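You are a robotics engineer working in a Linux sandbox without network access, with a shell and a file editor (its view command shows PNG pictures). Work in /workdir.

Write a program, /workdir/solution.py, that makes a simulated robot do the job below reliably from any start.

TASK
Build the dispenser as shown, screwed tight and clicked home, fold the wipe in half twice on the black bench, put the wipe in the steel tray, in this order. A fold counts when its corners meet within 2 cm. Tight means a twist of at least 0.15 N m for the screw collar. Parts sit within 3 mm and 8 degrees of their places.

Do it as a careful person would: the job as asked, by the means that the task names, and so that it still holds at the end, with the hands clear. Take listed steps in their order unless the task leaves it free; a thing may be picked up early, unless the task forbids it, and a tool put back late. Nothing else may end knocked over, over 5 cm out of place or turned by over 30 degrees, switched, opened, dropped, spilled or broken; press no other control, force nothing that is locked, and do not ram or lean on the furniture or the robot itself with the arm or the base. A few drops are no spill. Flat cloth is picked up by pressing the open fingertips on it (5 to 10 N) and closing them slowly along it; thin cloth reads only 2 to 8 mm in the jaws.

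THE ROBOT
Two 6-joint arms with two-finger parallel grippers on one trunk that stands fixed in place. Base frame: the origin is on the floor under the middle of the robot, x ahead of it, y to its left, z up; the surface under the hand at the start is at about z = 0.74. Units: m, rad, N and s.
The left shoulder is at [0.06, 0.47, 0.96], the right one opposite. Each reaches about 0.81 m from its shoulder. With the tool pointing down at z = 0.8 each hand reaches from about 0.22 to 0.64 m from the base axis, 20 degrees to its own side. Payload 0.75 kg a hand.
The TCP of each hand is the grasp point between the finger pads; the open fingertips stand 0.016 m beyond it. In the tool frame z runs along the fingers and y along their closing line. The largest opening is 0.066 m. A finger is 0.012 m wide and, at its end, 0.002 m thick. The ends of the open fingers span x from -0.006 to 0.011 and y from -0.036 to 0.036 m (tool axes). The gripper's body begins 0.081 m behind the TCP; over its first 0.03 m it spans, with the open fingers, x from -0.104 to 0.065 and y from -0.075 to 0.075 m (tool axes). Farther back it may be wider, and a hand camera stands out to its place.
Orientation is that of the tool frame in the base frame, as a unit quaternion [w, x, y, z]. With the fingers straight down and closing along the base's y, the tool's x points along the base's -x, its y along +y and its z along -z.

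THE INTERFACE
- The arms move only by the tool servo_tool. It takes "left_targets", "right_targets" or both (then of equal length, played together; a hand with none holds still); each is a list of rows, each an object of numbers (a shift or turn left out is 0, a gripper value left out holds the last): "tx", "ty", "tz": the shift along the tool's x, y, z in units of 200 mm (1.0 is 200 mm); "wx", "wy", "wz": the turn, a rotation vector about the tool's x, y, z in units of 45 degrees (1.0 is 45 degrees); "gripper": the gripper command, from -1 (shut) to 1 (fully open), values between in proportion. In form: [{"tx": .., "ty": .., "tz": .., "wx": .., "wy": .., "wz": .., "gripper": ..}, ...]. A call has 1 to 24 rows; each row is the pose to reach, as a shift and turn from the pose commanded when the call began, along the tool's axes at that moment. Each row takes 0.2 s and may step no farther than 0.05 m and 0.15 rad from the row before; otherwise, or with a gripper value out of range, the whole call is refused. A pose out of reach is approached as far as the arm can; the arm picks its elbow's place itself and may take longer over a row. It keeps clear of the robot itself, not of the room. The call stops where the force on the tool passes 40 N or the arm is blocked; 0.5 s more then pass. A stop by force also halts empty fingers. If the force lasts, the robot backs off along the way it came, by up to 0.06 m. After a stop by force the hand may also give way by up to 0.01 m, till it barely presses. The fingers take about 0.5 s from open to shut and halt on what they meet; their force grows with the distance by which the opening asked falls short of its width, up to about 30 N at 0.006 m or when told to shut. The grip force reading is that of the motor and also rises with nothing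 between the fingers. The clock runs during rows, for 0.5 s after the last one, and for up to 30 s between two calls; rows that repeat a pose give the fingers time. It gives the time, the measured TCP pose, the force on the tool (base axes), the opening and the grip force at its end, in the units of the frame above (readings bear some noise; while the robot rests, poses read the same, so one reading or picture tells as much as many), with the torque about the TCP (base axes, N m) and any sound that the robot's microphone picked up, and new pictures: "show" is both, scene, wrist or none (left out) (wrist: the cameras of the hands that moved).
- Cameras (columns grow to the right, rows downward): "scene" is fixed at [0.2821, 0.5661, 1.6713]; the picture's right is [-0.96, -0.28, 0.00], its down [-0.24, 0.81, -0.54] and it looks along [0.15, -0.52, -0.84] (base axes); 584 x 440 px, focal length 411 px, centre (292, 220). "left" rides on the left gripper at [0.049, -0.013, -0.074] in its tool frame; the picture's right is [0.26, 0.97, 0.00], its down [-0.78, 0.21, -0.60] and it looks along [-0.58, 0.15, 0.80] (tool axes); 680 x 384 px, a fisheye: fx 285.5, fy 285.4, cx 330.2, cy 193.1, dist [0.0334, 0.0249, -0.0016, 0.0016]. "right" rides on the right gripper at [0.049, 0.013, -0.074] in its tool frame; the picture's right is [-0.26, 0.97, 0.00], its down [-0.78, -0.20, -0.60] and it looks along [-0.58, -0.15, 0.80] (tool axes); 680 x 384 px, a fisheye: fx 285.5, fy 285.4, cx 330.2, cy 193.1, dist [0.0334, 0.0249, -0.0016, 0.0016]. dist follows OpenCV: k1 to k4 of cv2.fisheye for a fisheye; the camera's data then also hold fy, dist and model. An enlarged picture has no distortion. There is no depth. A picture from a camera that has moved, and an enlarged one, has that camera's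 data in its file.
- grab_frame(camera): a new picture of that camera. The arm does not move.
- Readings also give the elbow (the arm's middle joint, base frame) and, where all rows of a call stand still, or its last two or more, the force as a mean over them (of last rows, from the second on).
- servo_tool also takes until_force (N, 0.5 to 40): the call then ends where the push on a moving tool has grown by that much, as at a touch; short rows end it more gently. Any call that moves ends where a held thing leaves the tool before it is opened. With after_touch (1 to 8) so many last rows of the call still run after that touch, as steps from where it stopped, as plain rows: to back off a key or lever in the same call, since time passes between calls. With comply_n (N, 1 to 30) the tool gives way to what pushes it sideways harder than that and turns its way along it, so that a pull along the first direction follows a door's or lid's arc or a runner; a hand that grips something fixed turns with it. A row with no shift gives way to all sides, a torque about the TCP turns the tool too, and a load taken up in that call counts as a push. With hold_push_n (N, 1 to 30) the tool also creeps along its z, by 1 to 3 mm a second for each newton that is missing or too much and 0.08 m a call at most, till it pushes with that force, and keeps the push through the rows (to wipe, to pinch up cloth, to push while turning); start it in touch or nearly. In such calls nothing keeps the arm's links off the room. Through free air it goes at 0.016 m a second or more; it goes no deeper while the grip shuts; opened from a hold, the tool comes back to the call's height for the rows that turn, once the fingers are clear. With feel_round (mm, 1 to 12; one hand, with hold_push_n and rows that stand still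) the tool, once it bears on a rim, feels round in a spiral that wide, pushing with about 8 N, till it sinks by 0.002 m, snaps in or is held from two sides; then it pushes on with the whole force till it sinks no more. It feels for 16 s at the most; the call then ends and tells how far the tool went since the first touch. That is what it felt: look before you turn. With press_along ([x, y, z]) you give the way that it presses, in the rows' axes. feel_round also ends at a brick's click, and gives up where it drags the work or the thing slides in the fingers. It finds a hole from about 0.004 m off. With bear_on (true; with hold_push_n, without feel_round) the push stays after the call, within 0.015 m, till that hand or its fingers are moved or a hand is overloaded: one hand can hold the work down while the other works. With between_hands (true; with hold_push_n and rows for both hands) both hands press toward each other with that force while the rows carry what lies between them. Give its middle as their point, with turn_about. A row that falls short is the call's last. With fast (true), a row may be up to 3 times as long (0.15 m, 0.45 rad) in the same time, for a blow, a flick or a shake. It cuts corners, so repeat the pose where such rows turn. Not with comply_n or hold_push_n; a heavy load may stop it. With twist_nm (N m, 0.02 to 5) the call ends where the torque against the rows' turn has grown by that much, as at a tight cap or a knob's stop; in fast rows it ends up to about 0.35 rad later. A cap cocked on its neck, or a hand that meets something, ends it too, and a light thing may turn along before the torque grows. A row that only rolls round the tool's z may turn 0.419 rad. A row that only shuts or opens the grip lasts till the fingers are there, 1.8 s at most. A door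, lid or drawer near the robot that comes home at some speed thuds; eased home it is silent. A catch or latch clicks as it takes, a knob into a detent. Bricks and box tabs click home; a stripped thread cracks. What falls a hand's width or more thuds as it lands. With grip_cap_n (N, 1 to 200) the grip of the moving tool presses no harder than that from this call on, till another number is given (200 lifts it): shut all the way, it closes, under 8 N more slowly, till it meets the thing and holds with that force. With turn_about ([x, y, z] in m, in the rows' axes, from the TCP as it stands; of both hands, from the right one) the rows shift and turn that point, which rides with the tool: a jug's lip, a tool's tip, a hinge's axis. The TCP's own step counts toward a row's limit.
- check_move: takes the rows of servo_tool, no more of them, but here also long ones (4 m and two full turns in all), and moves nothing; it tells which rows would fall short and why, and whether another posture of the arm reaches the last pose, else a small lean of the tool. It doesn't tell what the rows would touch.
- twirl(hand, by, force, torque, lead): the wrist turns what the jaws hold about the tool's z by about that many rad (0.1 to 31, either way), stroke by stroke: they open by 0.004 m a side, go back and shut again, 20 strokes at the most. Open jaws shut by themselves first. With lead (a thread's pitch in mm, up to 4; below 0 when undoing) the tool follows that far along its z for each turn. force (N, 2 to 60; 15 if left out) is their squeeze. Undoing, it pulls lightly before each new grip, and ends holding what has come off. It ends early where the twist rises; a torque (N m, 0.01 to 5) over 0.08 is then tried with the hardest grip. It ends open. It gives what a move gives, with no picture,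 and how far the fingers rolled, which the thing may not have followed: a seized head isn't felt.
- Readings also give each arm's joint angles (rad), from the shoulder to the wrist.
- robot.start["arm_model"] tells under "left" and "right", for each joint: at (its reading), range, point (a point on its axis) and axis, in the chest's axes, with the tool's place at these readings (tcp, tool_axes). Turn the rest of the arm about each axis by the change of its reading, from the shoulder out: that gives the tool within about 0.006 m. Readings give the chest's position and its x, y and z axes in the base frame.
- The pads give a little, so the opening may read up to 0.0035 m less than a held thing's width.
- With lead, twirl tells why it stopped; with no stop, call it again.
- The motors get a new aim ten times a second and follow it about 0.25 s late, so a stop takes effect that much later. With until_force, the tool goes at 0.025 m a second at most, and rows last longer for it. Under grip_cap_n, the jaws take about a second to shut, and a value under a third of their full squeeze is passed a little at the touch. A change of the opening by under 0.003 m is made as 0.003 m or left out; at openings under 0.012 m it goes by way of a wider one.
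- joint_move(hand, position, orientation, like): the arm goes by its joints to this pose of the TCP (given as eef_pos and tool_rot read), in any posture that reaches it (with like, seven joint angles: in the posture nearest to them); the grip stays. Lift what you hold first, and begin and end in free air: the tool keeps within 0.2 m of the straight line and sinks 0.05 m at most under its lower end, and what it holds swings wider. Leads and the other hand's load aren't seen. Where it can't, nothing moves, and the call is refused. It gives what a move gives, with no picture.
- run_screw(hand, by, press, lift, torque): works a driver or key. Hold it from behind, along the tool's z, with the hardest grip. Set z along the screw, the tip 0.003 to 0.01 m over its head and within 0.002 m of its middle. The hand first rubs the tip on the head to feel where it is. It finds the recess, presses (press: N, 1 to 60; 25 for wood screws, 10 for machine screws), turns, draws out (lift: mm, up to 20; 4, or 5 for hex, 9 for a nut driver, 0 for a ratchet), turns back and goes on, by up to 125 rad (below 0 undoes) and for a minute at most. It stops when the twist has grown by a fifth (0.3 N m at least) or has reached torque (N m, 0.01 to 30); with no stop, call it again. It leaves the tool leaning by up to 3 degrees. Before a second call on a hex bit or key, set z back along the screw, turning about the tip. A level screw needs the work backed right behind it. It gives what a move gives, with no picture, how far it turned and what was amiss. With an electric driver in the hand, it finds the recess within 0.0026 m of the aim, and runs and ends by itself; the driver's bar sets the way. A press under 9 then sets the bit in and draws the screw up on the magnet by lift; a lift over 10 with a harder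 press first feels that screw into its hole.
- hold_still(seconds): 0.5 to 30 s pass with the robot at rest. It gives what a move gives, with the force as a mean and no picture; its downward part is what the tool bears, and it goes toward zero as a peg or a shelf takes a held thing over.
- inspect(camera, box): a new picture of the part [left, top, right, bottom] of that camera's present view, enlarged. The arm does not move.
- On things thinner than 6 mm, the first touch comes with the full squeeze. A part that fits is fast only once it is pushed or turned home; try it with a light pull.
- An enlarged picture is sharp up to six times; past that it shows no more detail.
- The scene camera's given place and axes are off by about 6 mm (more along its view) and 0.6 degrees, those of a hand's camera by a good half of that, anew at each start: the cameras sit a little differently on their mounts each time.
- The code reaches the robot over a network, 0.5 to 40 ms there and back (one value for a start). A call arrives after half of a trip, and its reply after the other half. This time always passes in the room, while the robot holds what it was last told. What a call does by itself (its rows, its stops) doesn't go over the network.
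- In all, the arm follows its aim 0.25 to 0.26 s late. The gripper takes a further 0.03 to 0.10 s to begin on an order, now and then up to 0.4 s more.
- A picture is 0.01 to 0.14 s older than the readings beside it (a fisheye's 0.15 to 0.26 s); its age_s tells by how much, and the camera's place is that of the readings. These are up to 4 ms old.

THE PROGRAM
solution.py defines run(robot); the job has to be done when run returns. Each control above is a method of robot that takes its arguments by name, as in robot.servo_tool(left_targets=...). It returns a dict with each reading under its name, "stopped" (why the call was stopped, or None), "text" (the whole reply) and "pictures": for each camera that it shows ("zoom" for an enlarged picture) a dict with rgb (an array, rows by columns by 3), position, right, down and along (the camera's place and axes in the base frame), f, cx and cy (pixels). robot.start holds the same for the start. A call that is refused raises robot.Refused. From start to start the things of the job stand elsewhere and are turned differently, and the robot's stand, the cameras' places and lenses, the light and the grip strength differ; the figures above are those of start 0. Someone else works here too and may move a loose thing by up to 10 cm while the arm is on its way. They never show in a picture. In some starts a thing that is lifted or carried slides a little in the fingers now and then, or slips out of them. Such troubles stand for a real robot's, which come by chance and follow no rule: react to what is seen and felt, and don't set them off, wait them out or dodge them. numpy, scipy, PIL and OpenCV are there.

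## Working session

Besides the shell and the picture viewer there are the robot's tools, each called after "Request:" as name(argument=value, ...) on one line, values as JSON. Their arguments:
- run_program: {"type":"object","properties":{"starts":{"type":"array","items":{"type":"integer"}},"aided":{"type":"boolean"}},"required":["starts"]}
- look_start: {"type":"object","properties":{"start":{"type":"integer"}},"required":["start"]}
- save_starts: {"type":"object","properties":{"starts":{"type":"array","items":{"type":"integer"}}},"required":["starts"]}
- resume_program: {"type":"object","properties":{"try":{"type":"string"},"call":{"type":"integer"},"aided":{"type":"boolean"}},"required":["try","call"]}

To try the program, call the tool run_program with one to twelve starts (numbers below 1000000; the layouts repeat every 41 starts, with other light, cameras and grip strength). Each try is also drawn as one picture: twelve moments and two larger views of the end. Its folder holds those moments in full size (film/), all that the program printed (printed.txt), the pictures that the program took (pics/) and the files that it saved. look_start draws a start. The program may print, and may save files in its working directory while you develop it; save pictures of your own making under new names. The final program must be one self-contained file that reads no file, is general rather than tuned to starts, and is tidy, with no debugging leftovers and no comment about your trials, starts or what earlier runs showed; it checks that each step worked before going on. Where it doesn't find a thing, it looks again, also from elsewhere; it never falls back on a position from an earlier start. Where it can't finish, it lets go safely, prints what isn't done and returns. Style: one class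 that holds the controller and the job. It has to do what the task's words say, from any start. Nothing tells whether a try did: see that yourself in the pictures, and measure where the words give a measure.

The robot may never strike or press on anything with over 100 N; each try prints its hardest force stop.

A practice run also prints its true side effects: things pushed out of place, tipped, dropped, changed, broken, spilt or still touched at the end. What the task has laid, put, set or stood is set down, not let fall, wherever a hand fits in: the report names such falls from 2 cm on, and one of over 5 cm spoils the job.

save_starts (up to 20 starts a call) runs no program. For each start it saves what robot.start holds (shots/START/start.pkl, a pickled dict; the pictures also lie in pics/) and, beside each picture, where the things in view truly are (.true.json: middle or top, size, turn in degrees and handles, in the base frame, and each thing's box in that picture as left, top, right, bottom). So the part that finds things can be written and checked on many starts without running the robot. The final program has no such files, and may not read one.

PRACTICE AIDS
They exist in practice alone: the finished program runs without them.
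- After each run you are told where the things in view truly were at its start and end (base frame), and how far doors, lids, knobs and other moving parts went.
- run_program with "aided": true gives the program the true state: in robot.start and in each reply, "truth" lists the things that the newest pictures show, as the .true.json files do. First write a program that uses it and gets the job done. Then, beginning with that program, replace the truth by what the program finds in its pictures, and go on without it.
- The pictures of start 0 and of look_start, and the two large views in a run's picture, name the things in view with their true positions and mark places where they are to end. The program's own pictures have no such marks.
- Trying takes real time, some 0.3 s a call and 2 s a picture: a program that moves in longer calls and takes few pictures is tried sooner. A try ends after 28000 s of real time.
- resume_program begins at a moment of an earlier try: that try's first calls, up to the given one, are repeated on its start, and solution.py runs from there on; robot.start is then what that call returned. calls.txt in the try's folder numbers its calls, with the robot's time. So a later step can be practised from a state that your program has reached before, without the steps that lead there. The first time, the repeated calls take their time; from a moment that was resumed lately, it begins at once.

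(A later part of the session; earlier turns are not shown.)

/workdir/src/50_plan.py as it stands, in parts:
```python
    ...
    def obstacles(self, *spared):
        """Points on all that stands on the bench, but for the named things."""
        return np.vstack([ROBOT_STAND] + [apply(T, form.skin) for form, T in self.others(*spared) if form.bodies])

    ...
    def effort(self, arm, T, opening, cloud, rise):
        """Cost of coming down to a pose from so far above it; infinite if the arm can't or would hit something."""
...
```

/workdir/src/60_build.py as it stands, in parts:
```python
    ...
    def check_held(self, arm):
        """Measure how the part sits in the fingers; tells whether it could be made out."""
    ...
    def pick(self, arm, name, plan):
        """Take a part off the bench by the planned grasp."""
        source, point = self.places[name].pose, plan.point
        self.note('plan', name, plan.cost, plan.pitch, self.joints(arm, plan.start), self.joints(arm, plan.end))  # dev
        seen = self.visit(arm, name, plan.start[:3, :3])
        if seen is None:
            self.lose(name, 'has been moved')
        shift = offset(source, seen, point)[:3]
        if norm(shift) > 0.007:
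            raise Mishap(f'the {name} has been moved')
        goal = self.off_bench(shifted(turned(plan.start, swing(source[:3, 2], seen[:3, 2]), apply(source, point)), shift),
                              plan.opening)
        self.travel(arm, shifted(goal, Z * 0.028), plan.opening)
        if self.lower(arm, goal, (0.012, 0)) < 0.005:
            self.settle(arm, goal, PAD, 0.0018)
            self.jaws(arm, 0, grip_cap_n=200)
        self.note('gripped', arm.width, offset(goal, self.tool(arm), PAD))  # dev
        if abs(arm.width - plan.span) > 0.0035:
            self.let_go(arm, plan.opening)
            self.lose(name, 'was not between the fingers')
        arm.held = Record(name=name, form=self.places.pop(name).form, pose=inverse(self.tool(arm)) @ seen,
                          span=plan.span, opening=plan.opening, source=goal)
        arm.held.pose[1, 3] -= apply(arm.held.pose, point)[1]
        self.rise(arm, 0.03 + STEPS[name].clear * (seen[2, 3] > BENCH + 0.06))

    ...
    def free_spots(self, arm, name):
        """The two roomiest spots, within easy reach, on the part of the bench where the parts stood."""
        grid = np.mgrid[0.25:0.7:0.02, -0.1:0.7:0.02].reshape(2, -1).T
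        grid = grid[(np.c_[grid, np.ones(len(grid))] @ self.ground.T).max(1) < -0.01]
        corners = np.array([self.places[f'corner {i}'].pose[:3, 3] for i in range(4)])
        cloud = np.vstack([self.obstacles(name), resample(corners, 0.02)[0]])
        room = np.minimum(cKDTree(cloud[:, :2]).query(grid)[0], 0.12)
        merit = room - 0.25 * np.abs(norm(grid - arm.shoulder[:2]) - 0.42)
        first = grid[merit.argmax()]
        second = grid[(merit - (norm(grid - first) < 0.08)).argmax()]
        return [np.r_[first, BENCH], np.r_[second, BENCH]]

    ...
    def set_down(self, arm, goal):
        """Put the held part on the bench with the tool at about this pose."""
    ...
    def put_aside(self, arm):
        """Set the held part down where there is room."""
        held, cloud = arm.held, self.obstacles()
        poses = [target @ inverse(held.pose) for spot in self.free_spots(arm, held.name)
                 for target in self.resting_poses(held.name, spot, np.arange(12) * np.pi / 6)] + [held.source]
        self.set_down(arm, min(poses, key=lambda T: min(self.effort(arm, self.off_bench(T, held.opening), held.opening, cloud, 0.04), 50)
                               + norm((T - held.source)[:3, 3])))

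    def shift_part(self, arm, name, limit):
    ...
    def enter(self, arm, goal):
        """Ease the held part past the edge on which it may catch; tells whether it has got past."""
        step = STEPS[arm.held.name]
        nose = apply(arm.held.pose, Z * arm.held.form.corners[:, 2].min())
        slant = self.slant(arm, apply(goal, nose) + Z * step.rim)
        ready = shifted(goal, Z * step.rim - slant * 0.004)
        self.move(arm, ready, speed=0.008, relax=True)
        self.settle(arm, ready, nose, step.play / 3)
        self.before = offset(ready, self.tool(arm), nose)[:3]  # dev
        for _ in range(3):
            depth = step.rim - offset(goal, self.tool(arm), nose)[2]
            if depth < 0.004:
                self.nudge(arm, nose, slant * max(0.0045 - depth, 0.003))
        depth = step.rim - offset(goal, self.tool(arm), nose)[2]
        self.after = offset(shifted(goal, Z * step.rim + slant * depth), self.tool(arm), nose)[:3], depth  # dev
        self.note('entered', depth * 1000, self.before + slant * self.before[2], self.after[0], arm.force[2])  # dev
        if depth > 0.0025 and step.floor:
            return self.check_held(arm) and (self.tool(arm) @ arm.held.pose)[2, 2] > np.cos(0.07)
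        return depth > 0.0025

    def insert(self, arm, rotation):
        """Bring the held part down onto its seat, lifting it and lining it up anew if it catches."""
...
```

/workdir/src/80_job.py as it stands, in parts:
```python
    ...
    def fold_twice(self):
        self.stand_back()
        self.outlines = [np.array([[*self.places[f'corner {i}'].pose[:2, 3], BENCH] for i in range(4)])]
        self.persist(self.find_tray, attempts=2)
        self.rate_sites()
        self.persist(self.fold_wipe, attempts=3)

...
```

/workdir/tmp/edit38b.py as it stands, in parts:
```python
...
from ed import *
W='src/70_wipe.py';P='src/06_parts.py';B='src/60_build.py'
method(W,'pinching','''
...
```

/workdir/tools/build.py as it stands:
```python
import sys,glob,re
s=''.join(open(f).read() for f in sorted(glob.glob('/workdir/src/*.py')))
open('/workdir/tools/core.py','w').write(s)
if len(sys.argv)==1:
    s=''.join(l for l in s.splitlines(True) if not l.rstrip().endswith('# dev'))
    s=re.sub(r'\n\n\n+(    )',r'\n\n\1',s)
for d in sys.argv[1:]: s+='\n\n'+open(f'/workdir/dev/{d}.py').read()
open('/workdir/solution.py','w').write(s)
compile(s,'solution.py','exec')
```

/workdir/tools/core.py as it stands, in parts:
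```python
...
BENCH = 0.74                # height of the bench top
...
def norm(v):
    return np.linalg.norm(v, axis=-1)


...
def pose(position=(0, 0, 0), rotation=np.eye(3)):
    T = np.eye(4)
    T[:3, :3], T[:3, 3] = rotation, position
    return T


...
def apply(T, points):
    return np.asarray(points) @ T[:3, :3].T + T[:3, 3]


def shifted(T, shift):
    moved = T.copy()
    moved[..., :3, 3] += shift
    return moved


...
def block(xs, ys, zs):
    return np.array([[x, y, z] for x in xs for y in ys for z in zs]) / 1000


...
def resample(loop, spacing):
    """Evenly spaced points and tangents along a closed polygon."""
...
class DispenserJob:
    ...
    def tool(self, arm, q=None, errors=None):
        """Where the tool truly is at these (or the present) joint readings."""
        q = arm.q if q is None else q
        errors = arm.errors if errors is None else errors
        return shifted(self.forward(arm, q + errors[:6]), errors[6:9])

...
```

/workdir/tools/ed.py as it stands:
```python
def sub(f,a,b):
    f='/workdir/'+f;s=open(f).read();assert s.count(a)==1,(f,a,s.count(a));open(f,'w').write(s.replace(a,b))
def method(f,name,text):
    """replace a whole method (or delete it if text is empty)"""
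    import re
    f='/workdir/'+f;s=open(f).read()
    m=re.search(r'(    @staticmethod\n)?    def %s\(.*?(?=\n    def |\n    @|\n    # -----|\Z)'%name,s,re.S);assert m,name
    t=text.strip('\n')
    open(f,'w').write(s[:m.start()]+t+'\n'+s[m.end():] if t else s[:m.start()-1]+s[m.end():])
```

```bash
cd /workdir && cat > tmp/edit38c.py <<'EOF'
import sys;sys.path.insert(0,'tools')
from ed import *
B='src/60_build.py';L='src/50_plan.py'
sub(B,"""        if depth > 0.0025 and step.floor:
            return self.check_held(arm) and (self.tool(arm) @ arm.held.pose)[2, 2] > np.cos(0.07)
        return depth > 0.0025
""","""        if depth < 0.001 or not step.floor:
            return depth > 0.0025
        rim, seen = (goal @ arm.held.pose)[2, 3] + step.rim, self.check_held(arm)
        part = self.tool(arm) @ arm.held.pose
        return seen and part[2, 3] + 0.025 * norm(part[:2, 2]) < rim - 0.0015
""")
method(L,'off_bench','''
    def wipe_corners(self):
        return np.array([[*self.places[f'corner {i}'].pose[:2, 3], BENCH] for i in range(4)])

    def over_wipe(self, T):
        return cv2.pointPolygonTest(self.wipe_corners()[:, :2].astype(np.float32), T[:2, 3].tolist(), True) > -0.02

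    def off_bench(self, T, opening):
        """The pose, raised if the fingertips would come too near the bench or could catch the wipe."""
        tips = apply(T, block((-1, 9), (-500 * opening - 2, 500 * opening + 2), (16,)))
        return shifted(T, Z * max(0, BENCH + (0.0065 if self.over_wipe(T) else 0.003) - tips[:, 2].min()))
''')
sub(B,"""        corners = np.array([self.places[f'corner {i}'].pose[:3, 3] for i in range(4)])
        cloud = np.vstack([self.obstacles(name), resample(corners, 0.02)[0]])
""","""        cloud = np.vstack([self.obstacles(name), resample(self.wipe_corners(), 0.02)[0]])
""")
sub(B,"""        self.set_down(arm, min(poses, key=lambda T: min(self.effort(arm, self.off_bench(T, held.opening), held.opening, cloud, 0.04), 50)
                               + norm((T - held.source)[:3, 3])))
""","""        costs = [min(self.effort(arm, self.off_bench(T, held.opening), held.opening, cloud, 0.04), 50)
                 + norm((T - held.source)[:3, 3]) + 20 * self.over_wipe(T) for T in poses]
        self.set_down(arm, poses[np.argmin(costs)])
""")
sub('src/80_job.py',"[np.array([[*self.places[f'corner {i}'].pose[:2, 3], BENCH] for i in range(4)])]","[self.wipe_corners()]")
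EOF
python tmp/edit38c.py; cat src/40_survey.py; cat tmp/dr.sh
```

```text
    # ------------------------------------------------------------------ finding things

    def chart(self, view, origin, cell, counts, height):
        """The picture laid onto a level grid (rows along x), and how well each cell is seen; counts divide by 4."""
        coarse = np.moveaxis(np.mgrid[:counts[0] // 4, :counts[1] // 4], 0, 2) * 4 + 1.5
        points = np.dstack([origin + coarse * cell, np.full(coarse.shape[:2], height)])
        seen = self.in_sight(view, points.reshape(-1, 3)).reshape(points.shape[:2])
        weight = seen * np.clip(3 * unit(view.pose[:3, 3] - points)[..., 2] - 1.2, 0, 1)
        table = cv2.resize(np.dstack([self.project(view, points), seen, weight]).astype(np.float32), None, fx=4, fy=4)
        image = cv2.remap(view.rgb, table[..., :2].copy(), None, cv2.INTER_LINEAR, borderMode=cv2.BORDER_REPLICATE)
        return image, table[..., 3] * (table[..., 2] > 0.7)

    def slopes(self, views, form, origin, cell, counts, height):
        """Mean over the views of the direction in which the shape's colour, or the brightness, falls off."""
        total, weights = 0, 0.4 * (len(views) > 1) + 1e-3
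        width = form.blur / cell
        for view in views:
            image, weight = self.chart(view, origin, cell, counts, height)
            field = self.tint(image, form.hue) if form.hue else 0.6 * np.log(image.mean(2) + 20)
            seen = (weight > 0).astype(np.float32)
            field = cv2.GaussianBlur(field * seen, (0, 0), width) / (cv2.GaussianBlur(seen, (0, 0), width) + 1e-6)
            slope = -np.dstack(np.gradient(field)) * width * 2.5
            total += slope * (weight / (norm(slope) + 0.15))[..., None]
            weights += weight[..., None]
        return (total / weights).astype(np.float32)

    def candidates(self, form, views, centre, reach, yaws=None, count=1):
        """The likeliest resting poses of a shape within reach (along x and y) of a centre, each with its score."""
        cell = max(0.0015, form.blur / 1.3)
        counts = 4 * np.ceil((np.broadcast_to(reach, 2) + 1.3 * form.size) / (2 * cell)).astype(int)
        origin = np.asarray(centre)[:2] - (counts - 1) * cell / 2
        if yaws is None:
            yaws = np.arange(0, 2 * np.pi / form.sides, 3 * cell / form.size) if form.sides else [0.0]
        fields = {height: self.slopes(views, form, origin, cell, counts, BENCH + height)
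                  for height in {loop[0, 2] for loop, _ in form.marks}}
        half = int(max(norm(loop[:, :2]).max() for loop, _ in form.marks) / cell) + 2
        samples = [(*resample(loop, cell / 2), sign) for loop, sign in form.marks]
        scores = []
        for yaw in yaws:
            kernels = {height: np.zeros((2 * half + 1, 2 * half + 1, 2), np.float32) for height in fields}
            for (loop, _), (points, tangents, sign) in zip(form.marks, samples):
                R = turn(Z * yaw)[:2]
                cells = np.round(points @ R.T / cell).astype(int) + half
                np.add.at(kernels[loop[0, 2]], tuple(cells.T), sign * np.cross(tangents, Z) @ R.T)
            scores.append(sum(cv2.filter2D(fields[height][..., i], -1, kernel[..., i], borderType=cv2.BORDER_CONSTANT)
                              for height, kernel in kernels.items() for i in (0, 1)))
        best = np.max(scores, axis=0) / sum(len(points) for points, _, _ in samples)
        peaks = np.argwhere(best == ndimage.maximum_filter(best, half))
        peaks = peaks[np.all(np.abs(peaks - (counts - 1) / 2) * cell <= reach, axis=1)]
        found = []
        for i, k in sorted(peaks, key=lambda peak: -best[tuple(peak)])[:count]:
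            yaw = yaws[np.argmax([score[i, k] for score in scores])]
            found.append(Record(score=best[i, k], pose=pose([*origin + [i * cell, k * cell], BENCH], turn(Z * yaw)) @ form.rest))
        return found

    # ------------------------------------------------------------------ calibration

    def set_place(self, name, T, form=None, spread=(1, 1, 0.0003, 0.002, 0.002, 1)):
        """Take a thing to stand at a new place, known so well beforehand."""
        self.places[name] = Record(form=form or FORMS[name], pose=T, guess=T, spread=np.array(spread, float))
        return self.places[name]

    def others(self, *names):
        """Shapes and poses of the things that may hide the named ones."""
        return [(place.form, place.pose) for name, place in self.places.items() if name not in names + ('wipe',)]

    def note_sighting(self, view, place, T, firmness, pull=np.zeros(6)):
        """Keep the pose at which a view shows a thing, and how firmly it shows that, in the camera's frame."""
        axes = np.kron(np.eye(2), view.pose[:3, :3])
        loosen = np.linalg.inv(np.eye(6) + firmness * np.square([0.0004] * 3 + [0.01] * 3))
        self.sightings.append(Record(arm=view.arm, q=view.q, place=place, pose=inverse(view.pose) @ T,
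                                     firmness=axes.T @ loosen @ firmness @ axes, pull=axes.T @ loosen @ pull))

    def note_bearing(self, view, place, T):
        ray = unit(apply(T, place.form.middle) - view.pose[:3, 3])
        self.note_sighting(view, place, T, np.pad(np.eye(3) - np.outer(ray, ray), (0, 3)) / place.form.blur ** 2)

    def calibrate(self, leniencies=(4, 3)):
        """Adjust the arms' errors and the things' places till all sightings agree as well as they can."""
        places = list({id(sighting.place): sighting.place for sighting in self.sightings}.values())
        n = len(ARM_ERRORS)
        slots = {id(arm): np.arange(n) + n * i for i, arm in enumerate(self.arms)}
        slots.update({id(place): np.arange(6) + 2 * n + 6 * i for i, place in enumerate(places)})
        for leniency in leniencies:
            prior = 1 / np.concatenate([ARM_ERRORS] * 2 + [place.spread for place in places]) ** 2
            matrix = np.diag(prior)
            vector = -prior * np.concatenate([arm.errors for arm in self.arms]
                                             + [offset(place.guess, place.pose, place.form.middle) for place in places])
            cameras = {}
            for sighting in self.sightings:
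                arm, place = sighting.arm, sighting.place
                if id(sighting.q) not in cameras:
                    camera = self.camera(arm, sighting.q)
                    nudged = [self.camera(arm, sighting.q, arm.errors + nudge) for nudge in 1e-4 * np.eye(n)]
                    cameras[id(sighting.q)] = camera, 1e4 * np.array([offset(camera, T) for T in nudged])
                camera, sway = cameras[id(sighting.q)]
                lever = apply(place.pose, place.form.middle) - camera[:3, 3]
                moved = np.c_[sway[:, :3] + np.cross(sway[:, 3:], lever), sway[:, 3:]]
                effect = np.kron(np.eye(2), camera[:3, :3].T) @ np.c_[-moved.T, np.eye(6)]
                miss = offset(sighting.pose, inverse(camera) @ place.pose, place.form.middle)
                sighting.misfit = np.sqrt(abs(miss @ sighting.firmness @ miss))
                weight = 1 / (1 + (sighting.misfit / leniency) ** 2)
                index = np.r_[slots[id(arm)], slots[id(place)]]
                matrix[np.ix_(index, index)] += weight * effect.T @ sighting.firmness @ effect
                vector[index] += weight * effect.T @ (sighting.pull - sighting.firmness @ miss)
            step = np.linalg.solve(matrix, vector)
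            for arm in self.arms:
                arm.errors += step[slots[id(arm)]]
            for place in places:
                shift, rotation = step[slots[id(place)]].reshape(2, 3)
                place.pose = shifted(turned(place.pose, rotation, apply(place.pose, place.form.middle)), shift)

    def recalibrate(self, views, leniencies):
        self.calibrate(leniencies)
        for view in views:
            view.pose = self.camera(view.arm, view.q)

    def rough_calibration(self, views):
        """Calibrate on what stands out in single pictures: the coloured parts and the wipe's corners."""
        for name in ('bottle', 'collar', 'sleeve', 'cover'):
            hits = [(view, hit) for view in views if view.arm is self.left
                    for hit in self.candidates(FORMS[name], [view], *PARTS_AREA) if hit.score > 0.5]
            groups = [[(view, hit) for view, hit in hits if norm((hit.pose - one.pose)[:3, 3]) < 0.06] for _, one in hits]
            group = max(groups, key=lambda members: sum(hit.score for _, hit in members), default=[])
            if len(group) > 1:
                place = self.set_place(name, pose(group[0][1].pose[:3, 3]))
                for view, hit in group:
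                    self.note_bearing(view, place, pose(hit.pose[:3, 3]))
        wipe = self.candidates(FORMS['wipe'], [view for view in views if view.arm is self.right], *WIPE_AREA)[0]
        for i in range(4):
            guess = wipe.pose @ turned(pose((-0.152, -0.152, 0)), Z * i * np.pi / 2, np.zeros(3))
            place = self.set_place(f'corner {i}', guess, FORMS['corner'])
            for view in views:
                for hit in self.candidates(place.form, [view], guess[:3, 3], 0.05, azimuth(guess[:, 0]) + np.arange(-2, 3) * 0.12):
                    if hit.score > 0.45:
                        self.note_bearing(view, place, hit.pose)
        self.recalibrate(views, (30, 10, 4, 2, 2))

    def locate(self, name, views, area):
        """Find a thing at rest in the area; tells whether the views bear it out."""
        form = FORMS[name]
        spread = (0.01, 0.01, 0.002, 0.03, 0.03, 0.1) if name == 'pump' else (0.01, 0.01, 0.0003, 0.002, 0.002, 0.1)
        others = self.others(name)
        best = Record(merit=0.75, pose=None)
        for hit in self.candidates(form, views, *area, count=4):
            middle = apply(hit.pose, form.middle)
            if 2 * hit.score + 0.9 > best.merit and not any(depth_in(other, T, middle) > -0.004 for other, T in others):
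                fit = self.fit(views, form, hit.pose, spread, others=others)
                merit = 2 * hit.score + fit.support * fit.count / (fit.count + 60)
                if merit > best.merit:
                    best = Record(merit=merit, guess=hit.pose, pose=fit.pose)
        if best.pose is not None:
            self.set_place(name, best.guess, spread=(1, 1, *spread[2:5], 1)).pose = best.pose
        self.note('locate', name, best.merit, best.pose is not None and best.pose[:3, 3])  # dev
        return best.pose is not None

    def fine_calibration(self, views):
        """Calibrate on the edges of all that has been located."""
        self.sightings = []
        for view in views:
            for name, place in self.places.items():
                if name not in ('leaflet', 'tray') and self.in_sight(view, apply(place.pose, [place.form.middle]))[0]:
                    fit = self.fit([view], place.form, place.pose, [0.003] * 3 + [0.01] * 3, others=self.others(name))
                    if fit.support > 0.55 and fit.count > 30:
                        self.note_sighting(view, place, fit.pose, 0.1 * fit.firmness, 0.1 * fit.pull)
        self.recalibrate(views, (8, 4, 3))

    def tour(self, arm, stations):
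        """Pictures from a number of stations over the bench."""
        views = []
        for *position, yaw, lean, toward in stations:
            self.travel(arm, pose(position, downward(yaw, lean, toward)), OPENING)
            views.append(self.look(arm))
        return views

    def survey(self):
        """Calibrate both arms and find everything on the bench."""
        left, right = self.arms
        self.park(right)
        near = self.tour(left, STATIONS['left'])
        self.park(left)
        far = self.tour(right, STATIONS['right'])
        self.park(right)
        self.interpret(near, far)

    def interpret(self, near, far):
        self.rough_calibration(near + far)
        self.locate('leaflet', near + far, LEAFLET_AREA)
        for group in (('bottle', 'collar', 'sleeve', 'cover'), ('stand', 'nest', 'dish', 'pump')):
            for name in group:
                self.places.pop(name, None)
                self.locate(name, near, PARTS_AREA)
            self.fine_calibration(near + far)
        self.locate('tray', far, TRAY_AREA)
        self.ground = faces(np.array([place.pose[:2, 3] for name, place in self.places.items() if name in (*STEPS, 'nest', 'stand')]))

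    def park(self, arm):
        self.travel(arm, pose((0.35, arm.shoulder[1], 0.98), downward(0)), OPENING)
export OMP_NUM_THREADS=1 OPENBLAS_NUM_THREADS=1
echo $@ | tr ' ' '\n' | xargs -P2 -I{} python tools/dry.py {} 2>&1 | tail -8
for s in $@; do echo "== $s"; grep -E "PLAN|stance|smooth [lr]|Error|Mishap|MISHAP|slide" tmp/dry/$s/log.txt| cut -d' ' -f3- | cut -c1-200; done
```

```bash
cd /workdir && python tools/build.py cache util cloth_util spy2 cloth19 && bash tmp/dr.sh 8 1
```

```text
Trying again: the wipe is not in the tray.
Not done: put the wipe in the tray, because the wipe is not in the tray.
Done: look over the bench.
Done: build the dispenser.
Done: fold the wipe twice.
Trying again: the wipe is not in the tray.
Trying again: the wipe is not in the tray.
Not done: put the wipe in the tray, because the wipe is not in the tray.
== 8
PLAN 1 36.7 l2.8 r8.1 ((394 -144 0) (608 70 0) (506 172 0) (292 -42 0))
stance left [0.502 0.174 0.74 ] yaw -129.0338 lean -0.1000 cost 0.4859 seen [0. 0. 0.]
stance right [ 0.535 -0.1    0.74 ] yaw 146.7552 lean -0.2985 cost 7.4519 seen [0. 0. 0.]
stances hang ((1 bend 61 16 yaw -138 -106 21)) ((0 bend 1 29 yaw 50 0 21))
stances land ((0 bend 6 12 yaw -135 -11 11)) ((0 bend 5 23 yaw 50 -11 11))
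stances return ((0 bend 5 12 yaw -147 -11 11) (-4 bend 11 7 yaw -144 -21 0)) ((0 bend 1 22 yaw 62 -11 11) (-4 bend 6 16 yaw 58 0 0))
stances approach ((0 bend 21 4 yaw -176 -42 0) (-4 bend 20 8 yaw -181 -42 -21)) ((0 bend 0 12 yaw 91 -21 0) (-4 bend 11 2 yaw 96 -42 -21))
stances lay ((1 bend 26 2 yaw -181 -53 -11)) ((0 bend 5 5 yaw 96 -32 -11))
PLAN 2 21.1 r9.1 l7.9 ((513 -26 0) (410 77 0) (303 -30 0) (406 -133 0))
stance right [ 0.393 -0.126  0.74 ] yaw 90.0000 lean 0.7000 cost 0.6313 seen [0. 0. 0.]
stance left [ 0.312 -0.045  0.74 ] yaw -0.0000 lean 0.5000 cost 1.0977 seen [0. 0. 0.]
stances haul ((0 bend 5 1 yaw 74 32 53)) ((0 bend 2 3 yaw 11 64 42))
stances return ((0 bend 5 1 yaw 74 32 53) (-2 bend 66 1 yaw 80 -32 53)) ((0 bend 9 1 yaw 13 42 42) (0 bend 1 1 yaw 21 95 53))
stances lay ((3 bend 49 29 yaw 22 11 74) (7 bend 29 76 yaw -45 -11 95) (8 bend 39 85 yaw -45 -32 74)) ((1 bend 36 24 yaw 50 85 64) (5 bend 70 61 yaw 78 74 53) (7 bend 77 67 yaw 78 64 42))
smooth left 1.4114 [ 0.389 -0.389 -0.   ]
PLAN 3 3.2 r0.6 
stance right [ 0.319 -0.033  0.74 ] yaw 0.0000 lean -0.0500 cost 0.4487 seen [0. 0. 0.]
stances lift ((0 bend 2 2 yaw 55 0 0))
stances lay ((0 bend 2 2 yaw 55 0 0) (0 bend 2 2 yaw 55 0 0) (0 bend 6 0 yaw 55 -15 -3))
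MISHAP the wipe is not in the tray
PLAN 3 3.2 r0.6 
stance right [ 0.319 -0.033  0.74 ] yaw 0.0000 lean -0.0500 cost 0.4487 seen [0. 0. 0.]
stances lift ((0 bend 2 2 yaw 55 0 0))
stances lay ((0 bend 2 2 yaw 55 0 0) (0 bend 2 2 yaw 55 0 0) (0 bend 6 0 yaw 55 -15 -3))
MISHAP the wipe is not in the tray
PLAN 3 3.2 r0.6 
stance right [ 0.319 -0.033  0.74 ] yaw 0.0000 lean -0.0500 cost 0.4487 seen [0. 0. 0.]
stances lift ((0 bend 2 2 yaw 55 0 0))
stances lay ((0 bend 2 2 yaw 55 0 0) (0 bend 2 2 yaw 55 0 0) (0 bend 6 0 yaw 55 -15 -3))
MISHAP the wipe is not in the tray
== 1
PLAN 1 40.4 l1.3 r2.3 ((306 -38 0) (569 -190 0) (641 -64 0) (379 87 0))
stance left [0.3   0.101 0.74 ] yaw -47.9908 lean -0.1000 cost 0.4316 seen [0. 0. 0.]
stance right [ 0.289 -0.176  0.74 ] yaw 41.9054 lean -0.1000 cost 0.4316 seen [0. 0. 0.]
stances hang ((1 bend 26 30 yaw -30 -44 43)) ((0 bend 27 11 yaw 151 46 10))
stances land ((0 bend 4 13 yaw -32 8 13)) ((1 bend 50 3 yaw 153 87 -1))
stances return ((0 bend 5 13 yaw -20 8 13) (-4 bend 48 3 yaw -6 -87 -1)) ((1 bend 39 7 yaw 141 67 4) (-3 bend 28 4 yaw 157 46 10))
stances approach ((0 bend 4 9 yaw 9 -13 8) (-4 bend 27 2 yaw 15 -54 -3)) ((0 bend 23 5 yaw 111 33 2) (-4 bend 8 3 yaw 105 8 -13))
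stances lay ((0 bend 3 8 yaw 15 -13 8)) ((0 bend 16 1 yaw 105 20 -5))
PLAN 2 32.1 r7.6 l8.9 ((452 -122 0) (524 3 0) (393 79 0) (321 -47 0))
stance right [ 0.329 -0.039  0.74 ] yaw 15.0000 lean 0.6000 cost 0.6121 seen [0. 0. 0.]
stance left [0.387 0.061 0.74 ] yaw -75.0000 lean 0.8500 cost 1.1540 seen [0. 0. 0.]
stances haul ((0 bend 4 0 yaw 2 43 44)) ((1 bend 12 2 yaw -54 3 54))
stances return ((0 bend 1 7 yaw 1 50 57) (0 bend 78 2 yaw 6 -44 43)) ((0 bend 3 5 yaw -58 24 48) (0 bend 13 5 yaw -47 37 56))
stances lay ((1 bend 35 7 yaw -20 91 68) (6 bend 71 61 yaw -63 63 50) (7 bend 76 67 yaw -63 56 37)) ((3 bend 43 25 yaw -6 9 74) (6 bend 35 69 yaw 49 1 87) (8 bend 45 83 yaw 52 -17 59))
smooth right 0.4632 [50.  86.6  0. ]
PLAN 3 14.0 r2.2 
stance right [0.4   0.057 0.74 ] yaw -75.0000 lean -0.5000 cost 1.8147 seen [0. 0. 0.]
stances lift ((186 bend 53 6 yaw -1 94 -14))
stances lay ((0 bend 5 8 yaw 56 -27 -20) (0 bend 6 1 yaw 54 -24 -35) (0 bend 2 1 yaw 55 -39 -37))
MISHAP the wipe is not in the tray
PLAN 3 14.0 r2.2 
stance right [0.4   0.057 0.74 ] yaw -75.0000 lean -0.5000 cost 1.8147 seen [0. 0. 0.]
stances lift ((186 bend 53 6 yaw -1 94 -14))
stances lay ((0 bend 5 8 yaw 56 -27 -20) (0 bend 6 1 yaw 54 -24 -35) (0 bend 2 1 yaw 55 -39 -37))
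MISHAP the wipe is not in the tray
PLAN 3 14.0 r2.2 
stance right [0.4   0.057 0.74 ] yaw -75.0000 lean -0.5000 cost 1.8147 seen [0. 0. 0.]
stances lift ((186 bend 53 6 yaw -1 94 -14))
stances lay ((0 bend 5 8 yaw 56 -27 -20) (0 bend 6 1 yaw 54 -24 -35) (0 bend 2 1 yaw 55 -39 -37))
MISHAP the wipe is not in the tray
```

Request:
run_program(starts=[2,4,5,7,8,9,10,12,14,15,18,47], aided=true)

```text
start 2: the program ran to its end; ended at 367 s after 198 calls; force stops 0; side effects: none; picture: runs/038_start2/film.png
truly, at the start (base frame, m): dispenser bottle middle [0.442, 0.377, 0.783], turned 32.0 degrees; dispenser pump middle [0.581, 0.506, 0.752], turned 17.0 degrees; travel lock sleeve middle [0.431, 0.303, 0.752], turned -151.0 degrees; screw collar middle [0.703, 0.188, 0.747], turned -161.0 degrees; pump dish middle [0.419, 0.2, 0.75], turned -87.0 degrees; dust cover middle [0.746, 0.503, 0.747], turned 3.0 degrees; wipe middle [0.5, -0.026, 0.74], its own corners [[0.323, 0.108, 0.741], [0.365, -0.192, 0.741], [0.667, -0.155, 0.741], [0.625, 0.145, 0.741]], 100% lying open; black bench top [0.652, 0.0, 0.74], turned -90.0 degrees; tray top [0.51, -0.335, 0.744], turned -90.0 degrees; pump stand middle [0.635, 0.39, 0.779], turned -90.0 degrees
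truly, at the end (base frame, m): dispenser bottle middle [0.442, 0.377, 0.783], turned 32.0 degrees; dispenser pump middle [0.581, 0.506, 0.752], turned 17.0 degrees; travel lock sleeve middle [0.431, 0.303, 0.752], turned -151.0 degrees; screw collar middle [0.703, 0.188, 0.747], turned -161.0 degrees; pump dish middle [0.419, 0.2, 0.75], turned -87.0 degrees; dust cover middle [0.746, 0.503, 0.747], turned 3.0 degrees; wipe middle [0.515, -0.337, 0.749], its own corners [[0.472, -0.235, 0.751], [0.48, -0.258, 0.762], [0.464, -0.264, 0.75], [0.479, -0.231, 0.747]], 28% lying open; black bench top [0.652, 0.0, 0.74], turned -90.0 degrees; tray top [0.51, -0.335, 0.744], turned -90.0 degrees; steel tray middle [0.51, -0.335, 0.751], turned -90.0 degrees; pump stand middle [0.635, 0.39, 0.779], turned -90.0 degrees
Done: look over the bench.
Done: build the dispenser.
Done: fold the wipe twice.
Done: put the wipe in the tray.

start 4: the program ran to its end; ended at 356 s after 191 calls; force stops 0; side effects: none; picture: runs/038_start4/film.png
truly, at the start (base frame, m): dispenser bottle middle [0.492, 0.53, 0.783], turned 21.0 degrees; dispenser pump middle [0.382, 0.297, 0.752], turned -46.0 degrees; travel lock sleeve middle [0.38, 0.53, 0.752], turned 78.0 degrees; screw collar middle [0.569, 0.282, 0.747], turned 9.0 degrees; pump dish middle [0.301, 0.178, 0.75], turned -119.0 degrees; dust cover middle [0.444, 0.419, 0.747], turned -100.0 degrees; wipe middle [0.448, -0.021, 0.74], its own corners [[0.285, 0.129, 0.741], [0.298, -0.173, 0.741], [0.601, -0.166, 0.741], [0.589, 0.137, 0.741]], 100% lying open; black bench top [0.552, 0.0, 0.74], turned -90.0 degrees; tray top [0.41, -0.335, 0.744], turned -90.0 degrees; pump stand middle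 [0.535, 0.39, 0.779], turned -90.0 degrees; steel tray middle [0.41, -0.335, 0.751], turned -90.0 degrees
truly, at the end (base frame, m): dispenser bottle middle [0.492, 0.53, 0.783], turned 21.0 degrees; dispenser pump middle [0.382, 0.297, 0.752], turned -46.0 degrees; travel lock sleeve middle [0.38, 0.53, 0.752], turned 78.0 degrees; screw collar middle [0.569, 0.282, 0.747], turned 9.0 degrees; pump dish middle [0.301, 0.178, 0.75], turned -119.0 degrees; dust cover middle [0.444, 0.419, 0.747], turned -100.0 degrees; wipe middle [0.398, -0.344, 0.751], its own corners [[0.456, -0.26, 0.752], [0.451, -0.263, 0.759], [0.446, -0.265, 0.762], [0.453, -0.255, 0.746]], 25% lying open; tray top [0.41, -0.335, 0.744], turned -90.0 degrees; steel tray middle [0.41, -0.335, 0.751], turned -90.0 degrees; pump stand middle [0.535, 0.39, 0.779], turned -90.0 degrees
Done: look over the bench.
Done: build the dispenser.
Done: fold the wipe twice.
Done: put the wipe in the tray.

start 5: the program ran to its end; ended at 403 s after 225 calls; force stops 0; side effects: none; picture: runs/038_start5/film.png
truly, at the start (base frame, m): dispenser bottle middle [0.329, 0.372, 0.783], turned -122.0 degrees; dispenser pump middle [0.407, 0.229, 0.752], turned 114.0 degrees; travel lock sleeve middle [0.506, 0.435, 0.752], turned -59.0 degrees; screw collar middle [0.55, 0.349, 0.747], turned -7.0 degrees; pump dish middle [0.59, 0.232, 0.75], turned -10.0 degrees; dust cover middle [0.525, 0.525, 0.747], turned 112.0 degrees; wipe middle [0.513, 0.013, 0.74], its own corners [[0.36, 0.174, 0.741], [0.353, -0.129, 0.741], [0.657, -0.141, 0.741], [0.663, 0.161, 0.741]], 100% lying open; black bench top [0.602, 0.05, 0.74], turned -90.0 degrees; tray top [0.46, -0.285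, 0.744], turned -90.0 degrees; pump stand middle [0.585, 0.44, 0.779], turned -90.0 degrees; steel tray middle [0.46, -0.285, 0.751], turned -90.0 degrees; dispenser leaflet middle [0.79, 0.221, 0.873], turned -92.0 degrees
truly, at the end (base frame, m): dispenser bottle middle [0.329, 0.372, 0.783], turned -122.0 degrees; dispenser pump middle [0.407, 0.229, 0.752], turned 114.0 degrees; travel lock sleeve middle [0.506, 0.435, 0.752], turned -59.0 degrees; screw collar middle [0.55, 0.349, 0.747], turned -7.0 degrees; dust cover middle [0.525, 0.525, 0.747], turned 112.0 degrees; wipe middle [0.45, -0.294, 0.75], its own corners [[0.509, -0.205, 0.746], [0.508, -0.222, 0.757], [0.493, -0.212, 0.75], [0.508, -0.208, 0.745]], 25% lying open; tray top [0.46, -0.285, 0.744], turned -90.0 degrees; pump stand middle [0.585, 0.44, 0.779], turned -90.0 degrees; steel tray middle [0.46, -0.285, 0.751], turned -90.0 degrees
Done: look over the bench.
Done: build the dispenser.
Done: fold the wipe twice.
Done: put the wipe in the tray.

start 7: the program ran to its end; ended at 435 s after 241 calls; force stops 0; side effects: none; picture: runs/038_start7/film.png
truly, at the start (base frame, m): dispenser bottle middle [0.395, 0.34, 0.783], turned 103.0 degrees; dispenser pump middle [0.371, 0.183, 0.752], turned -102.0 degrees; travel lock sleeve middle [0.324, 0.355, 0.752], turned -128.0 degrees; screw collar middle [0.312, 0.417, 0.747], turned -87.0 degrees; pump dish middle [0.549, 0.177, 0.75], turned -178.0 degrees; dust cover middle [0.549, 0.258, 0.747], turned 163.0 degrees; wipe middle [0.426, -0.006, 0.74], its own corners [[0.261, 0.143, 0.741], [0.277, -0.159, 0.741], [0.581, -0.149, 0.741], [0.565, 0.153, 0.741]], 100% lying open; black bench top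 [0.602, 0.0, 0.74], turned -90.0 degrees; tray top [0.46, -0.335, 0.744], turned -90.0 degrees; pump stand middle [0.585, 0.39, 0.779], turned -90.0 degrees; steel tray middle [0.46, -0.335, 0.751], turned -90.0 degrees
truly, at the end (base frame, m): dispenser bottle middle [0.395, 0.34, 0.783], turned 103.0 degrees; dispenser pump middle [0.371, 0.183, 0.752], turned -102.0 degrees; travel lock sleeve middle [0.324, 0.355, 0.752], turned -128.0 degrees; screw collar middle [0.312, 0.417, 0.747], turned -87.0 degrees; pump dish middle [0.549, 0.177, 0.75], turned -178.0 degrees; dust cover middle [0.549, 0.258, 0.747], turned 163.0 degrees; wipe middle [0.449, -0.337, 0.749], its own corners [[0.499, -0.247, 0.748], [0.487, -0.252, 0.751], [0.483, -0.246, 0.754], [0.498, -0.243, 0.746]], 27% lying open; black bench top [0.602, 0.0, 0.74], turned -90.0 degrees; tray top [0.46, -0.335, 0.744], turned -90.0 degrees; steel tray middle [0.46, -0.335, 0.751], turned -90.0 degrees; pump stand middle [0.585, 0.39, 0.779], turned -90.0 degrees
Done: look over the bench.
Done: build the dispenser.
Done: fold the wipe twice.
Done: put the wipe in the tray.

start 8: the program ran to its end; ended at 677 s after 377 calls; force stops 1, the hardest at 40 N; side effects: none; picture: runs/038_start8/film.png
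truly, at the start (base frame, m): dispenser bottle middle [0.318, 0.523, 0.783], turned 151.0 degrees; dispenser pump middle [0.603, 0.219, 0.752], turned 102.0 degrees; travel lock sleeve middle [0.605, 0.166, 0.752], turned 161.0 degrees; screw collar middle [0.308, 0.219, 0.747], turned 142.0 degrees; pump dish middle [0.623, 0.351, 0.75], turned -85.0 degrees; dust cover middle [0.41, 0.448, 0.747], turned 9.0 degrees; wipe middle [0.386, 0.023, 0.74], its own corners [[0.211, 0.16, 0.741], [0.248, -0.14, 0.741], [0.551, -0.109, 0.741], [0.513, 0.192, 0.741]], 100% lying open; black bench top [0.552, 0.05, 0.74], turned -90.0 degrees; tray top [0.41, -0.285, 0.744], turned -90.0 degrees; steel tray middle [0.41, -0.285, 0.751], turned -90.0 degrees; pump stand middle [0.535, 0.44, 0.779], turned -90.0 degrees
truly, at the end (base frame, m): dispenser bottle middle [0.318, 0.523, 0.783], turned 151.0 degrees; dispenser pump middle [0.603, 0.219, 0.752], turned 102.0 degrees; travel lock sleeve middle [0.605, 0.166, 0.752], turned 161.0 degrees; screw collar middle [0.308, 0.219, 0.747], turned 142.0 degrees; pump dish middle [0.623, 0.351, 0.75], turned -85.0 degrees; dust cover middle [0.41, 0.448, 0.747], turned 9.0 degrees; wipe middle [0.403, -0.295, 0.75], its own corners [[0.465, -0.192, 0.745], [0.454, -0.231, 0.768], [0.463, -0.229, 0.764], [0.426, -0.2, 0.748]], 27% lying open; black bench top [0.552, 0.05, 0.74], turned -90.0 degrees; tray top [0.41, -0.285, 0.744], turned -90.0 degrees; pump stand middle [0.535, 0.44, 0.779], turned -90.0 degrees; steel tray middle [0.41, -0.285, 0.751], turned -90.0 degrees
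Done: look over the bench.
Done: build the dispenser.
Trying again: a corner of the wipe is not where it was.
Done: fold the wipe twice.
Done: put the wipe in the tray.

start 9: the program ran to its end; ended at 343 s after 183 calls; force stops 0; side effects: none; picture: runs/038_start9/film.png
truly, at the start (base frame, m): dispenser bottle middle [0.397, 0.437, 0.783], turned 77.0 degrees; dispenser pump middle [0.647, 0.467, 0.752], turned 177.0 degrees; travel lock sleeve middle [0.374, 0.291, 0.752], turned 113.0 degrees; screw collar middle [0.312, 0.255, 0.747], turned -141.0 degrees; pump dish middle [0.508, 0.481, 0.75], turned 61.0 degrees; dust cover middle [0.586, 0.316, 0.747], turned 7.0 degrees; wipe middle [0.446, 0.039, 0.74], its own corners [[0.303, 0.209, 0.741], [0.277, -0.092, 0.741], [0.579, -0.124, 0.741], [0.606, 0.177, 0.741]], 100% lying open; black bench top [0.602, 0.05, 0.74], turned -90.0 degrees; tray top [0.46, -0.285, 0.744], turned -90.0 degrees; pump stand middle [0.585, 0.44, 0.779], turned -90.0 degrees; steel tray middle [0.46, -0.285, 0.751], turned -90.0 degrees
truly, at the end (base frame, m): dispenser bottle middle [0.397, 0.437, 0.783], turned 77.0 degrees; dispenser pump middle [0.647, 0.467, 0.752], turned 177.0 degrees; travel lock sleeve middle [0.374, 0.291, 0.752], turned 113.0 degrees; screw collar middle [0.33, 0.334, 0.747], turned -141.0 degrees; pump dish middle [0.508, 0.481, 0.75], turned 61.0 degrees; wipe middle [0.471, -0.295, 0.749], its own corners [[0.449, -0.199, 0.749], [0.434, -0.206, 0.756], [0.429, -0.211, 0.752], [0.437, -0.197, 0.746]], 27% lying open; black bench top [0.602, 0.05, 0.74], turned -90.0 degrees; tray top [0.46, -0.285, 0.744], turned -90.0 degrees; steel tray middle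 [0.46, -0.285, 0.751], turned -90.0 degrees; pump stand middle [0.585, 0.44, 0.779], turned -90.0 degrees
Done: look over the bench.
Done: build the dispenser.
Done: fold the wipe twice.
Done: put the wipe in the tray.

start 10: the program ran to its end; ended at 359 s after 194 calls; force stops 0; side effects: none; picture: runs/038_start10/film.png
truly, at the start (base frame, m): dispenser bottle middle [0.302, 0.476, 0.783], turned 58.0 degrees; dispenser pump middle [0.441, 0.232, 0.752], turned 129.0 degrees; travel lock sleeve middle [0.688, 0.432, 0.752], turned -8.0 degrees; screw collar middle [0.253, 0.224, 0.747], turned -118.0 degrees; pump dish middle [0.345, 0.222, 0.75], turned 172.0 degrees; dust cover middle [0.289, 0.317, 0.747], turned -14.0 degrees; wipe middle [0.459, 0.009, 0.74], its own corners [[0.304, 0.168, 0.741], [0.3, -0.134, 0.741], [0.604, -0.144, 0.741], [0.608, 0.159, 0.741]], 100% lying open; black bench top [0.552, 0.05, 0.74], turned -90.0 degrees; tray top [0.41, -0.285, 0.744], turned -90.0 degrees; pump stand middle [0.535, 0.44, 0.779], turned -90.0 degrees; steel tray middle [0.41, -0.285, 0.751], turned -90.0 degrees
truly, at the end (base frame, m): dispenser pump middle [0.441, 0.232, 0.752], turned 129.0 degrees; screw collar middle [0.253, 0.224, 0.747], turned -118.0 degrees; pump dish middle [0.345, 0.222, 0.75], turned 172.0 degrees; dust cover middle [0.289, 0.317, 0.747], turned -14.0 degrees; wipe middle [0.406, -0.289, 0.749], its own corners [[0.474, -0.21, 0.749], [0.465, -0.207, 0.752], [0.456, -0.21, 0.755], [0.472, -0.21, 0.745]], 25% lying open; black bench top [0.552, 0.05, 0.74], turned -90.0 degrees; tray top [0.41, -0.285, 0.744], turned -90.0 degrees; pump stand middle [0.535, 0.44, 0.779], turned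 -90.0 degrees; steel tray middle [0.41, -0.285, 0.751], turned -90.0 degrees
Done: look over the bench.
Done: build the dispenser.
Done: fold the wipe twice.
Done: put the wipe in the tray.

start 12: the program ran to its end; ended at 451 s after 244 calls; force stops 0; side effects: none; picture: runs/038_start12/film.png
truly, at the start (base frame, m): dispenser bottle middle [0.494, 0.25, 0.783], turned -178.0 degrees; dispenser pump middle [0.303, 0.319, 0.752], turned 6.0 degrees; travel lock sleeve middle [0.71, 0.486, 0.752], turned -83.0 degrees; screw collar middle [0.389, 0.546, 0.747], turned -62.0 degrees; pump dish middle [0.483, 0.534, 0.75], turned -106.0 degrees; dust cover middle [0.359, 0.46, 0.747], turned 134.0 degrees; wipe middle [0.375, 0.014, 0.74], its own corners [[0.203, 0.154, 0.741], [0.235, -0.147, 0.741], [0.537, -0.121, 0.741], [0.505, 0.18, 0.741]], 100% lying open; black bench top [0.552, 0.05, 0.74], turned -90.0 degrees; tray top [0.41, -0.285, 0.744], turned -90.0 degrees; pump stand middle [0.535, 0.44, 0.779], turned -90.0 degrees; steel tray middle [0.41, -0.285, 0.751], turned -90.0 degrees; dispenser leaflet middle [0.75, 0.123, 0.873], turned -95.0 degrees
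truly, at the end (base frame, m): dispenser bottle middle [0.494, 0.25, 0.783], turned -178.0 degrees; dispenser pump middle [0.303, 0.319, 0.752], turned 6.0 degrees; travel lock sleeve middle [0.71, 0.486, 0.752], turned -83.0 degrees; screw collar middle [0.389, 0.546, 0.747], turned -62.0 degrees; pump dish middle [0.483, 0.534, 0.75], turned -106.0 degrees; dust cover middle [0.359, 0.46, 0.747], turned 134.0 degrees; wipe middle [0.409, -0.295, 0.751], its own corners [[0.466, -0.2, 0.745], [0.453, -0.236, 0.765], [0.447, -0.216, 0.774], [0.46, -0.213, 0.746]], 25% lying open; black bench top [0.552, 0.05, 0.74], turned -90.0 degrees; tray top [0.41, -0.285, 0.744], turned -90.0 degrees; pump stand middle [0.535, 0.44, 0.779], turned -90.0 degrees; steel tray middle [0.41, -0.285, 0.751], turned -90.0 degrees
Done: look over the bench.
Done: build the dispenser.
Done: fold the wipe twice.
Done: put the wipe in the tray.

start 14: the program ran to its end; ended at 451 s after 250 calls; force stops 0; side effects: none; picture: runs/038_start14/film.png
truly, at the start (base frame, m): dispenser bottle middle [0.306, 0.151, 0.783], turned 109.0 degrees; dispenser pump middle [0.588, 0.098, 0.752], turned -45.0 degrees; travel lock sleeve middle [0.456, 0.375, 0.752], turned 160.0 degrees; screw collar middle [0.578, 0.156, 0.747], turned 71.0 degrees; pump dish middle [0.403, 0.11, 0.75], turned -37.0 degrees; dust cover middle [0.628, 0.421, 0.747], turned -109.0 degrees; wipe middle [0.51, -0.129, 0.74], its own corners [[0.363, 0.037, 0.741], [0.345, -0.265, 0.741], [0.648, -0.289, 0.741], [0.666, 0.013, 0.741]], 100% lying open; black bench top [0.602, -0.1, 0.74], turned -90.0 degrees; tray top [0.46, -0.435, 0.744], turned -90.0 degrees; steel tray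 middle [0.46, -0.435, 0.751], turned -90.0 degrees
truly, at the end (base frame, m): dispenser bottle middle [0.306, 0.151, 0.783], turned 109.0 degrees; dispenser pump middle [0.578, 0.081, 0.752], turned -30.0 degrees; screw collar middle [0.574, 0.174, 0.747], turned 70.0 degrees; pump dish middle [0.403, 0.11, 0.75], turned -37.0 degrees; dust cover middle [0.628, 0.421, 0.747], turned -109.0 degrees; wipe middle [0.455, -0.442, 0.749], its own corners [[0.53, -0.364, 0.756], [0.495, -0.369, 0.748], [0.506, -0.365, 0.75], [0.506, -0.343, 0.745]], 29% lying open; black bench top [0.602, -0.1, 0.74], turned -90.0 degrees; tray top [0.46, -0.435, 0.744], turned -90.0 degrees; steel tray middle [0.46, -0.435, 0.751], turned -90.0 degrees; pump stand middle [0.585, 0.29, 0.779], turned -90.0 degrees
Done: look over the bench.
Done: build the dispenser.
Done: fold the wipe twice.
Done: put the wipe in the tray.

start 15: the program ran to its end; ended at 399 s after 226 calls; force stops 0; side effects: none; picture: runs/038_start15/film.png
truly, at the start (base frame, m): dispenser bottle middle [0.579, 0.497, 0.783], turned 72.0 degrees; dispenser pump middle [0.358, 0.175, 0.752], turned -93.0 degrees; travel lock sleeve middle [0.395, 0.313, 0.752], turned 155.0 degrees; screw collar middle [0.314, 0.348, 0.747], turned 137.0 degrees; pump dish middle [0.576, 0.187, 0.75], turned -76.0 degrees; dust cover middle [0.688, 0.386, 0.747], turned -114.0 degrees; wipe middle [0.466, -0.054, 0.74], its own corners [[0.3, 0.093, 0.741], [0.319, -0.209, 0.741], [0.622, -0.195, 0.741], [0.603, 0.107, 0.741]], 100% lying open; black bench top [0.602, 0.0, 0.74], turned -90.0 degrees; steel tray middle [0.46, -0.335, 0.751], turned -90.0 degrees; pump stand middle [0.585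, 0.39, 0.779], turned -90.0 degrees
truly, at the end (base frame, m): dispenser bottle middle [0.579, 0.497, 0.783], turned 72.0 degrees; dispenser pump middle [0.358, 0.175, 0.752], turned -93.0 degrees; travel lock sleeve middle [0.395, 0.313, 0.752], turned 155.0 degrees; screw collar middle [0.314, 0.348, 0.747], turned 137.0 degrees; pump dish middle [0.576, 0.187, 0.75], turned -76.0 degrees; dust cover middle [0.688, 0.386, 0.747], turned -114.0 degrees; wipe middle [0.455, -0.339, 0.75], its own corners [[0.512, -0.241, 0.746], [0.502, -0.263, 0.757], [0.499, -0.263, 0.757], [0.511, -0.244, 0.745]], 27% lying open; black bench top [0.602, 0.0, 0.74], turned -90.0 degrees; tray top [0.46, -0.336, 0.744], turned -90.0 degrees; steel tray middle [0.46, -0.336, 0.751], turned -90.0 degrees; pump stand middle [0.585, 0.39, 0.779], turned -90.0 degrees
Done: look over the bench.
Done: build the dispenser.
Done: fold the wipe twice.
Done: put the wipe in the tray.

start 18: the program ran to its end; ended at 421 s after 234 calls; force stops 0; side effects: none; picture: runs/038_start18/film.png
truly, at the start (base frame, m): dispenser bottle middle [0.322, 0.257, 0.783], turned -172.0 degrees; dispenser pump middle [0.417, 0.465, 0.752], turned -24.0 degrees; travel lock sleeve middle [0.468, 0.361, 0.752], turned -152.0 degrees; screw collar middle [0.563, 0.26, 0.747], turned 20.0 degrees; pump dish middle [0.317, 0.403, 0.75], turned -162.0 degrees; dust cover middle [0.545, 0.352, 0.747], turned -69.0 degrees; wipe middle [0.458, 0.003, 0.74], its own corners [[0.298, 0.157, 0.741], [0.304, -0.145, 0.741], [0.608, -0.145, 0.741], [0.602, 0.158, 0.741]], 100% lying open; black bench top [0.552, 0.05, 0.74], turned -90.0 degrees; tray top [0.41, -0.285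, 0.744], turned -90.0 degrees; pump stand middle [0.535, 0.44, 0.779], turned -90.0 degrees; steel tray middle [0.41, -0.285, 0.751], turned -90.0 degrees
truly, at the end (base frame, m): dispenser bottle middle [0.284, 0.342, 0.783], turned -175.0 degrees; dispenser pump middle [0.417, 0.465, 0.752], turned -24.0 degrees; travel lock sleeve middle [0.468, 0.361, 0.752], turned -152.0 degrees; screw collar middle [0.563, 0.26, 0.747], turned 20.0 degrees; pump dish middle [0.317, 0.403, 0.75], turned -162.0 degrees; dust cover middle [0.545, 0.352, 0.747], turned -69.0 degrees; wipe middle [0.406, -0.299, 0.75], its own corners [[0.468, -0.223, 0.756], [0.461, -0.22, 0.759], [0.454, -0.209, 0.753], [0.468, -0.219, 0.745]], 26% lying open; black bench top [0.552, 0.05, 0.74], turned -90.0 degrees; tray top [0.41, -0.285, 0.744], turned -90.0 degrees; pump stand middle [0.535, 0.44, 0.779], turned -90.0 degrees; steel tray middle [0.41, -0.285, 0.751], turned -90.0 degrees
Done: look over the bench.
Done: build the dispenser.
Done: fold the wipe twice.
Done: put the wipe in the tray.

start 47: the program ran to its end; ended at 430 s after 228 calls; force stops 0; side effects: none; picture: runs/038_start47/film.png
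truly, at the start (base frame, m): dispenser bottle middle [0.418, 0.241, 0.783], turned 115.0 degrees; dispenser pump middle [0.494, 0.151, 0.753], turned -109.0 degrees; travel lock sleeve middle [0.506, 0.009, 0.752], turned 94.0 degrees; screw collar middle [0.525, 0.301, 0.747], turned -146.0 degrees; pump dish middle [0.373, 0.335, 0.75], turned -58.0 degrees; dust cover middle [0.564, 0.165, 0.747], turned -92.0 degrees; wipe middle [0.559, -0.193, 0.74], its own corners [[0.406, -0.032, 0.741], [0.399, -0.335, 0.741], [0.702, -0.348, 0.741], [0.71, -0.045, 0.741]], 100% lying open; black bench top [0.652, -0.15, 0.74], turned -90.0 degrees; tray top [0.51, -0.485, 0.744], turned -90.0 degrees; pump stand middle [0.635, 0.24, 0.779], turned -90.0 degrees
truly, at the end (base frame, m): dispenser bottle middle [0.418, 0.241, 0.783], turned 115.0 degrees; dispenser pump middle [0.494, 0.151, 0.753], turned -109.0 degrees; travel lock sleeve middle [0.506, 0.009, 0.752], turned 94.0 degrees; screw collar middle [0.525, 0.301, 0.747], turned -146.0 degrees; pump dish middle [0.373, 0.335, 0.75], turned -58.0 degrees; dust cover middle [0.564, 0.165, 0.747], turned -92.0 degrees; wipe middle [0.502, -0.496, 0.751], its own corners [[0.535, -0.397, 0.749], [0.55, -0.417, 0.746], [0.555, -0.402, 0.745], [0.555, -0.415, 0.753]], 26% lying open; black bench top [0.652, -0.15, 0.74], turned -90.0 degrees; tray top [0.51, -0.485, 0.744], turned -90.0 degrees; steel tray middle [0.51, -0.485, 0.751], turned -90.0 degrees; pump stand middle [0.635, 0.24, 0.779], turned -90.0 degrees; plug-in silencer middle [0.6, 0.762, 0.766], turned -90.0 degrees
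Done: look over the bench.
Done: build the dispenser.
Done: fold the wipe twice.
Done: put the wipe in the tray.
```

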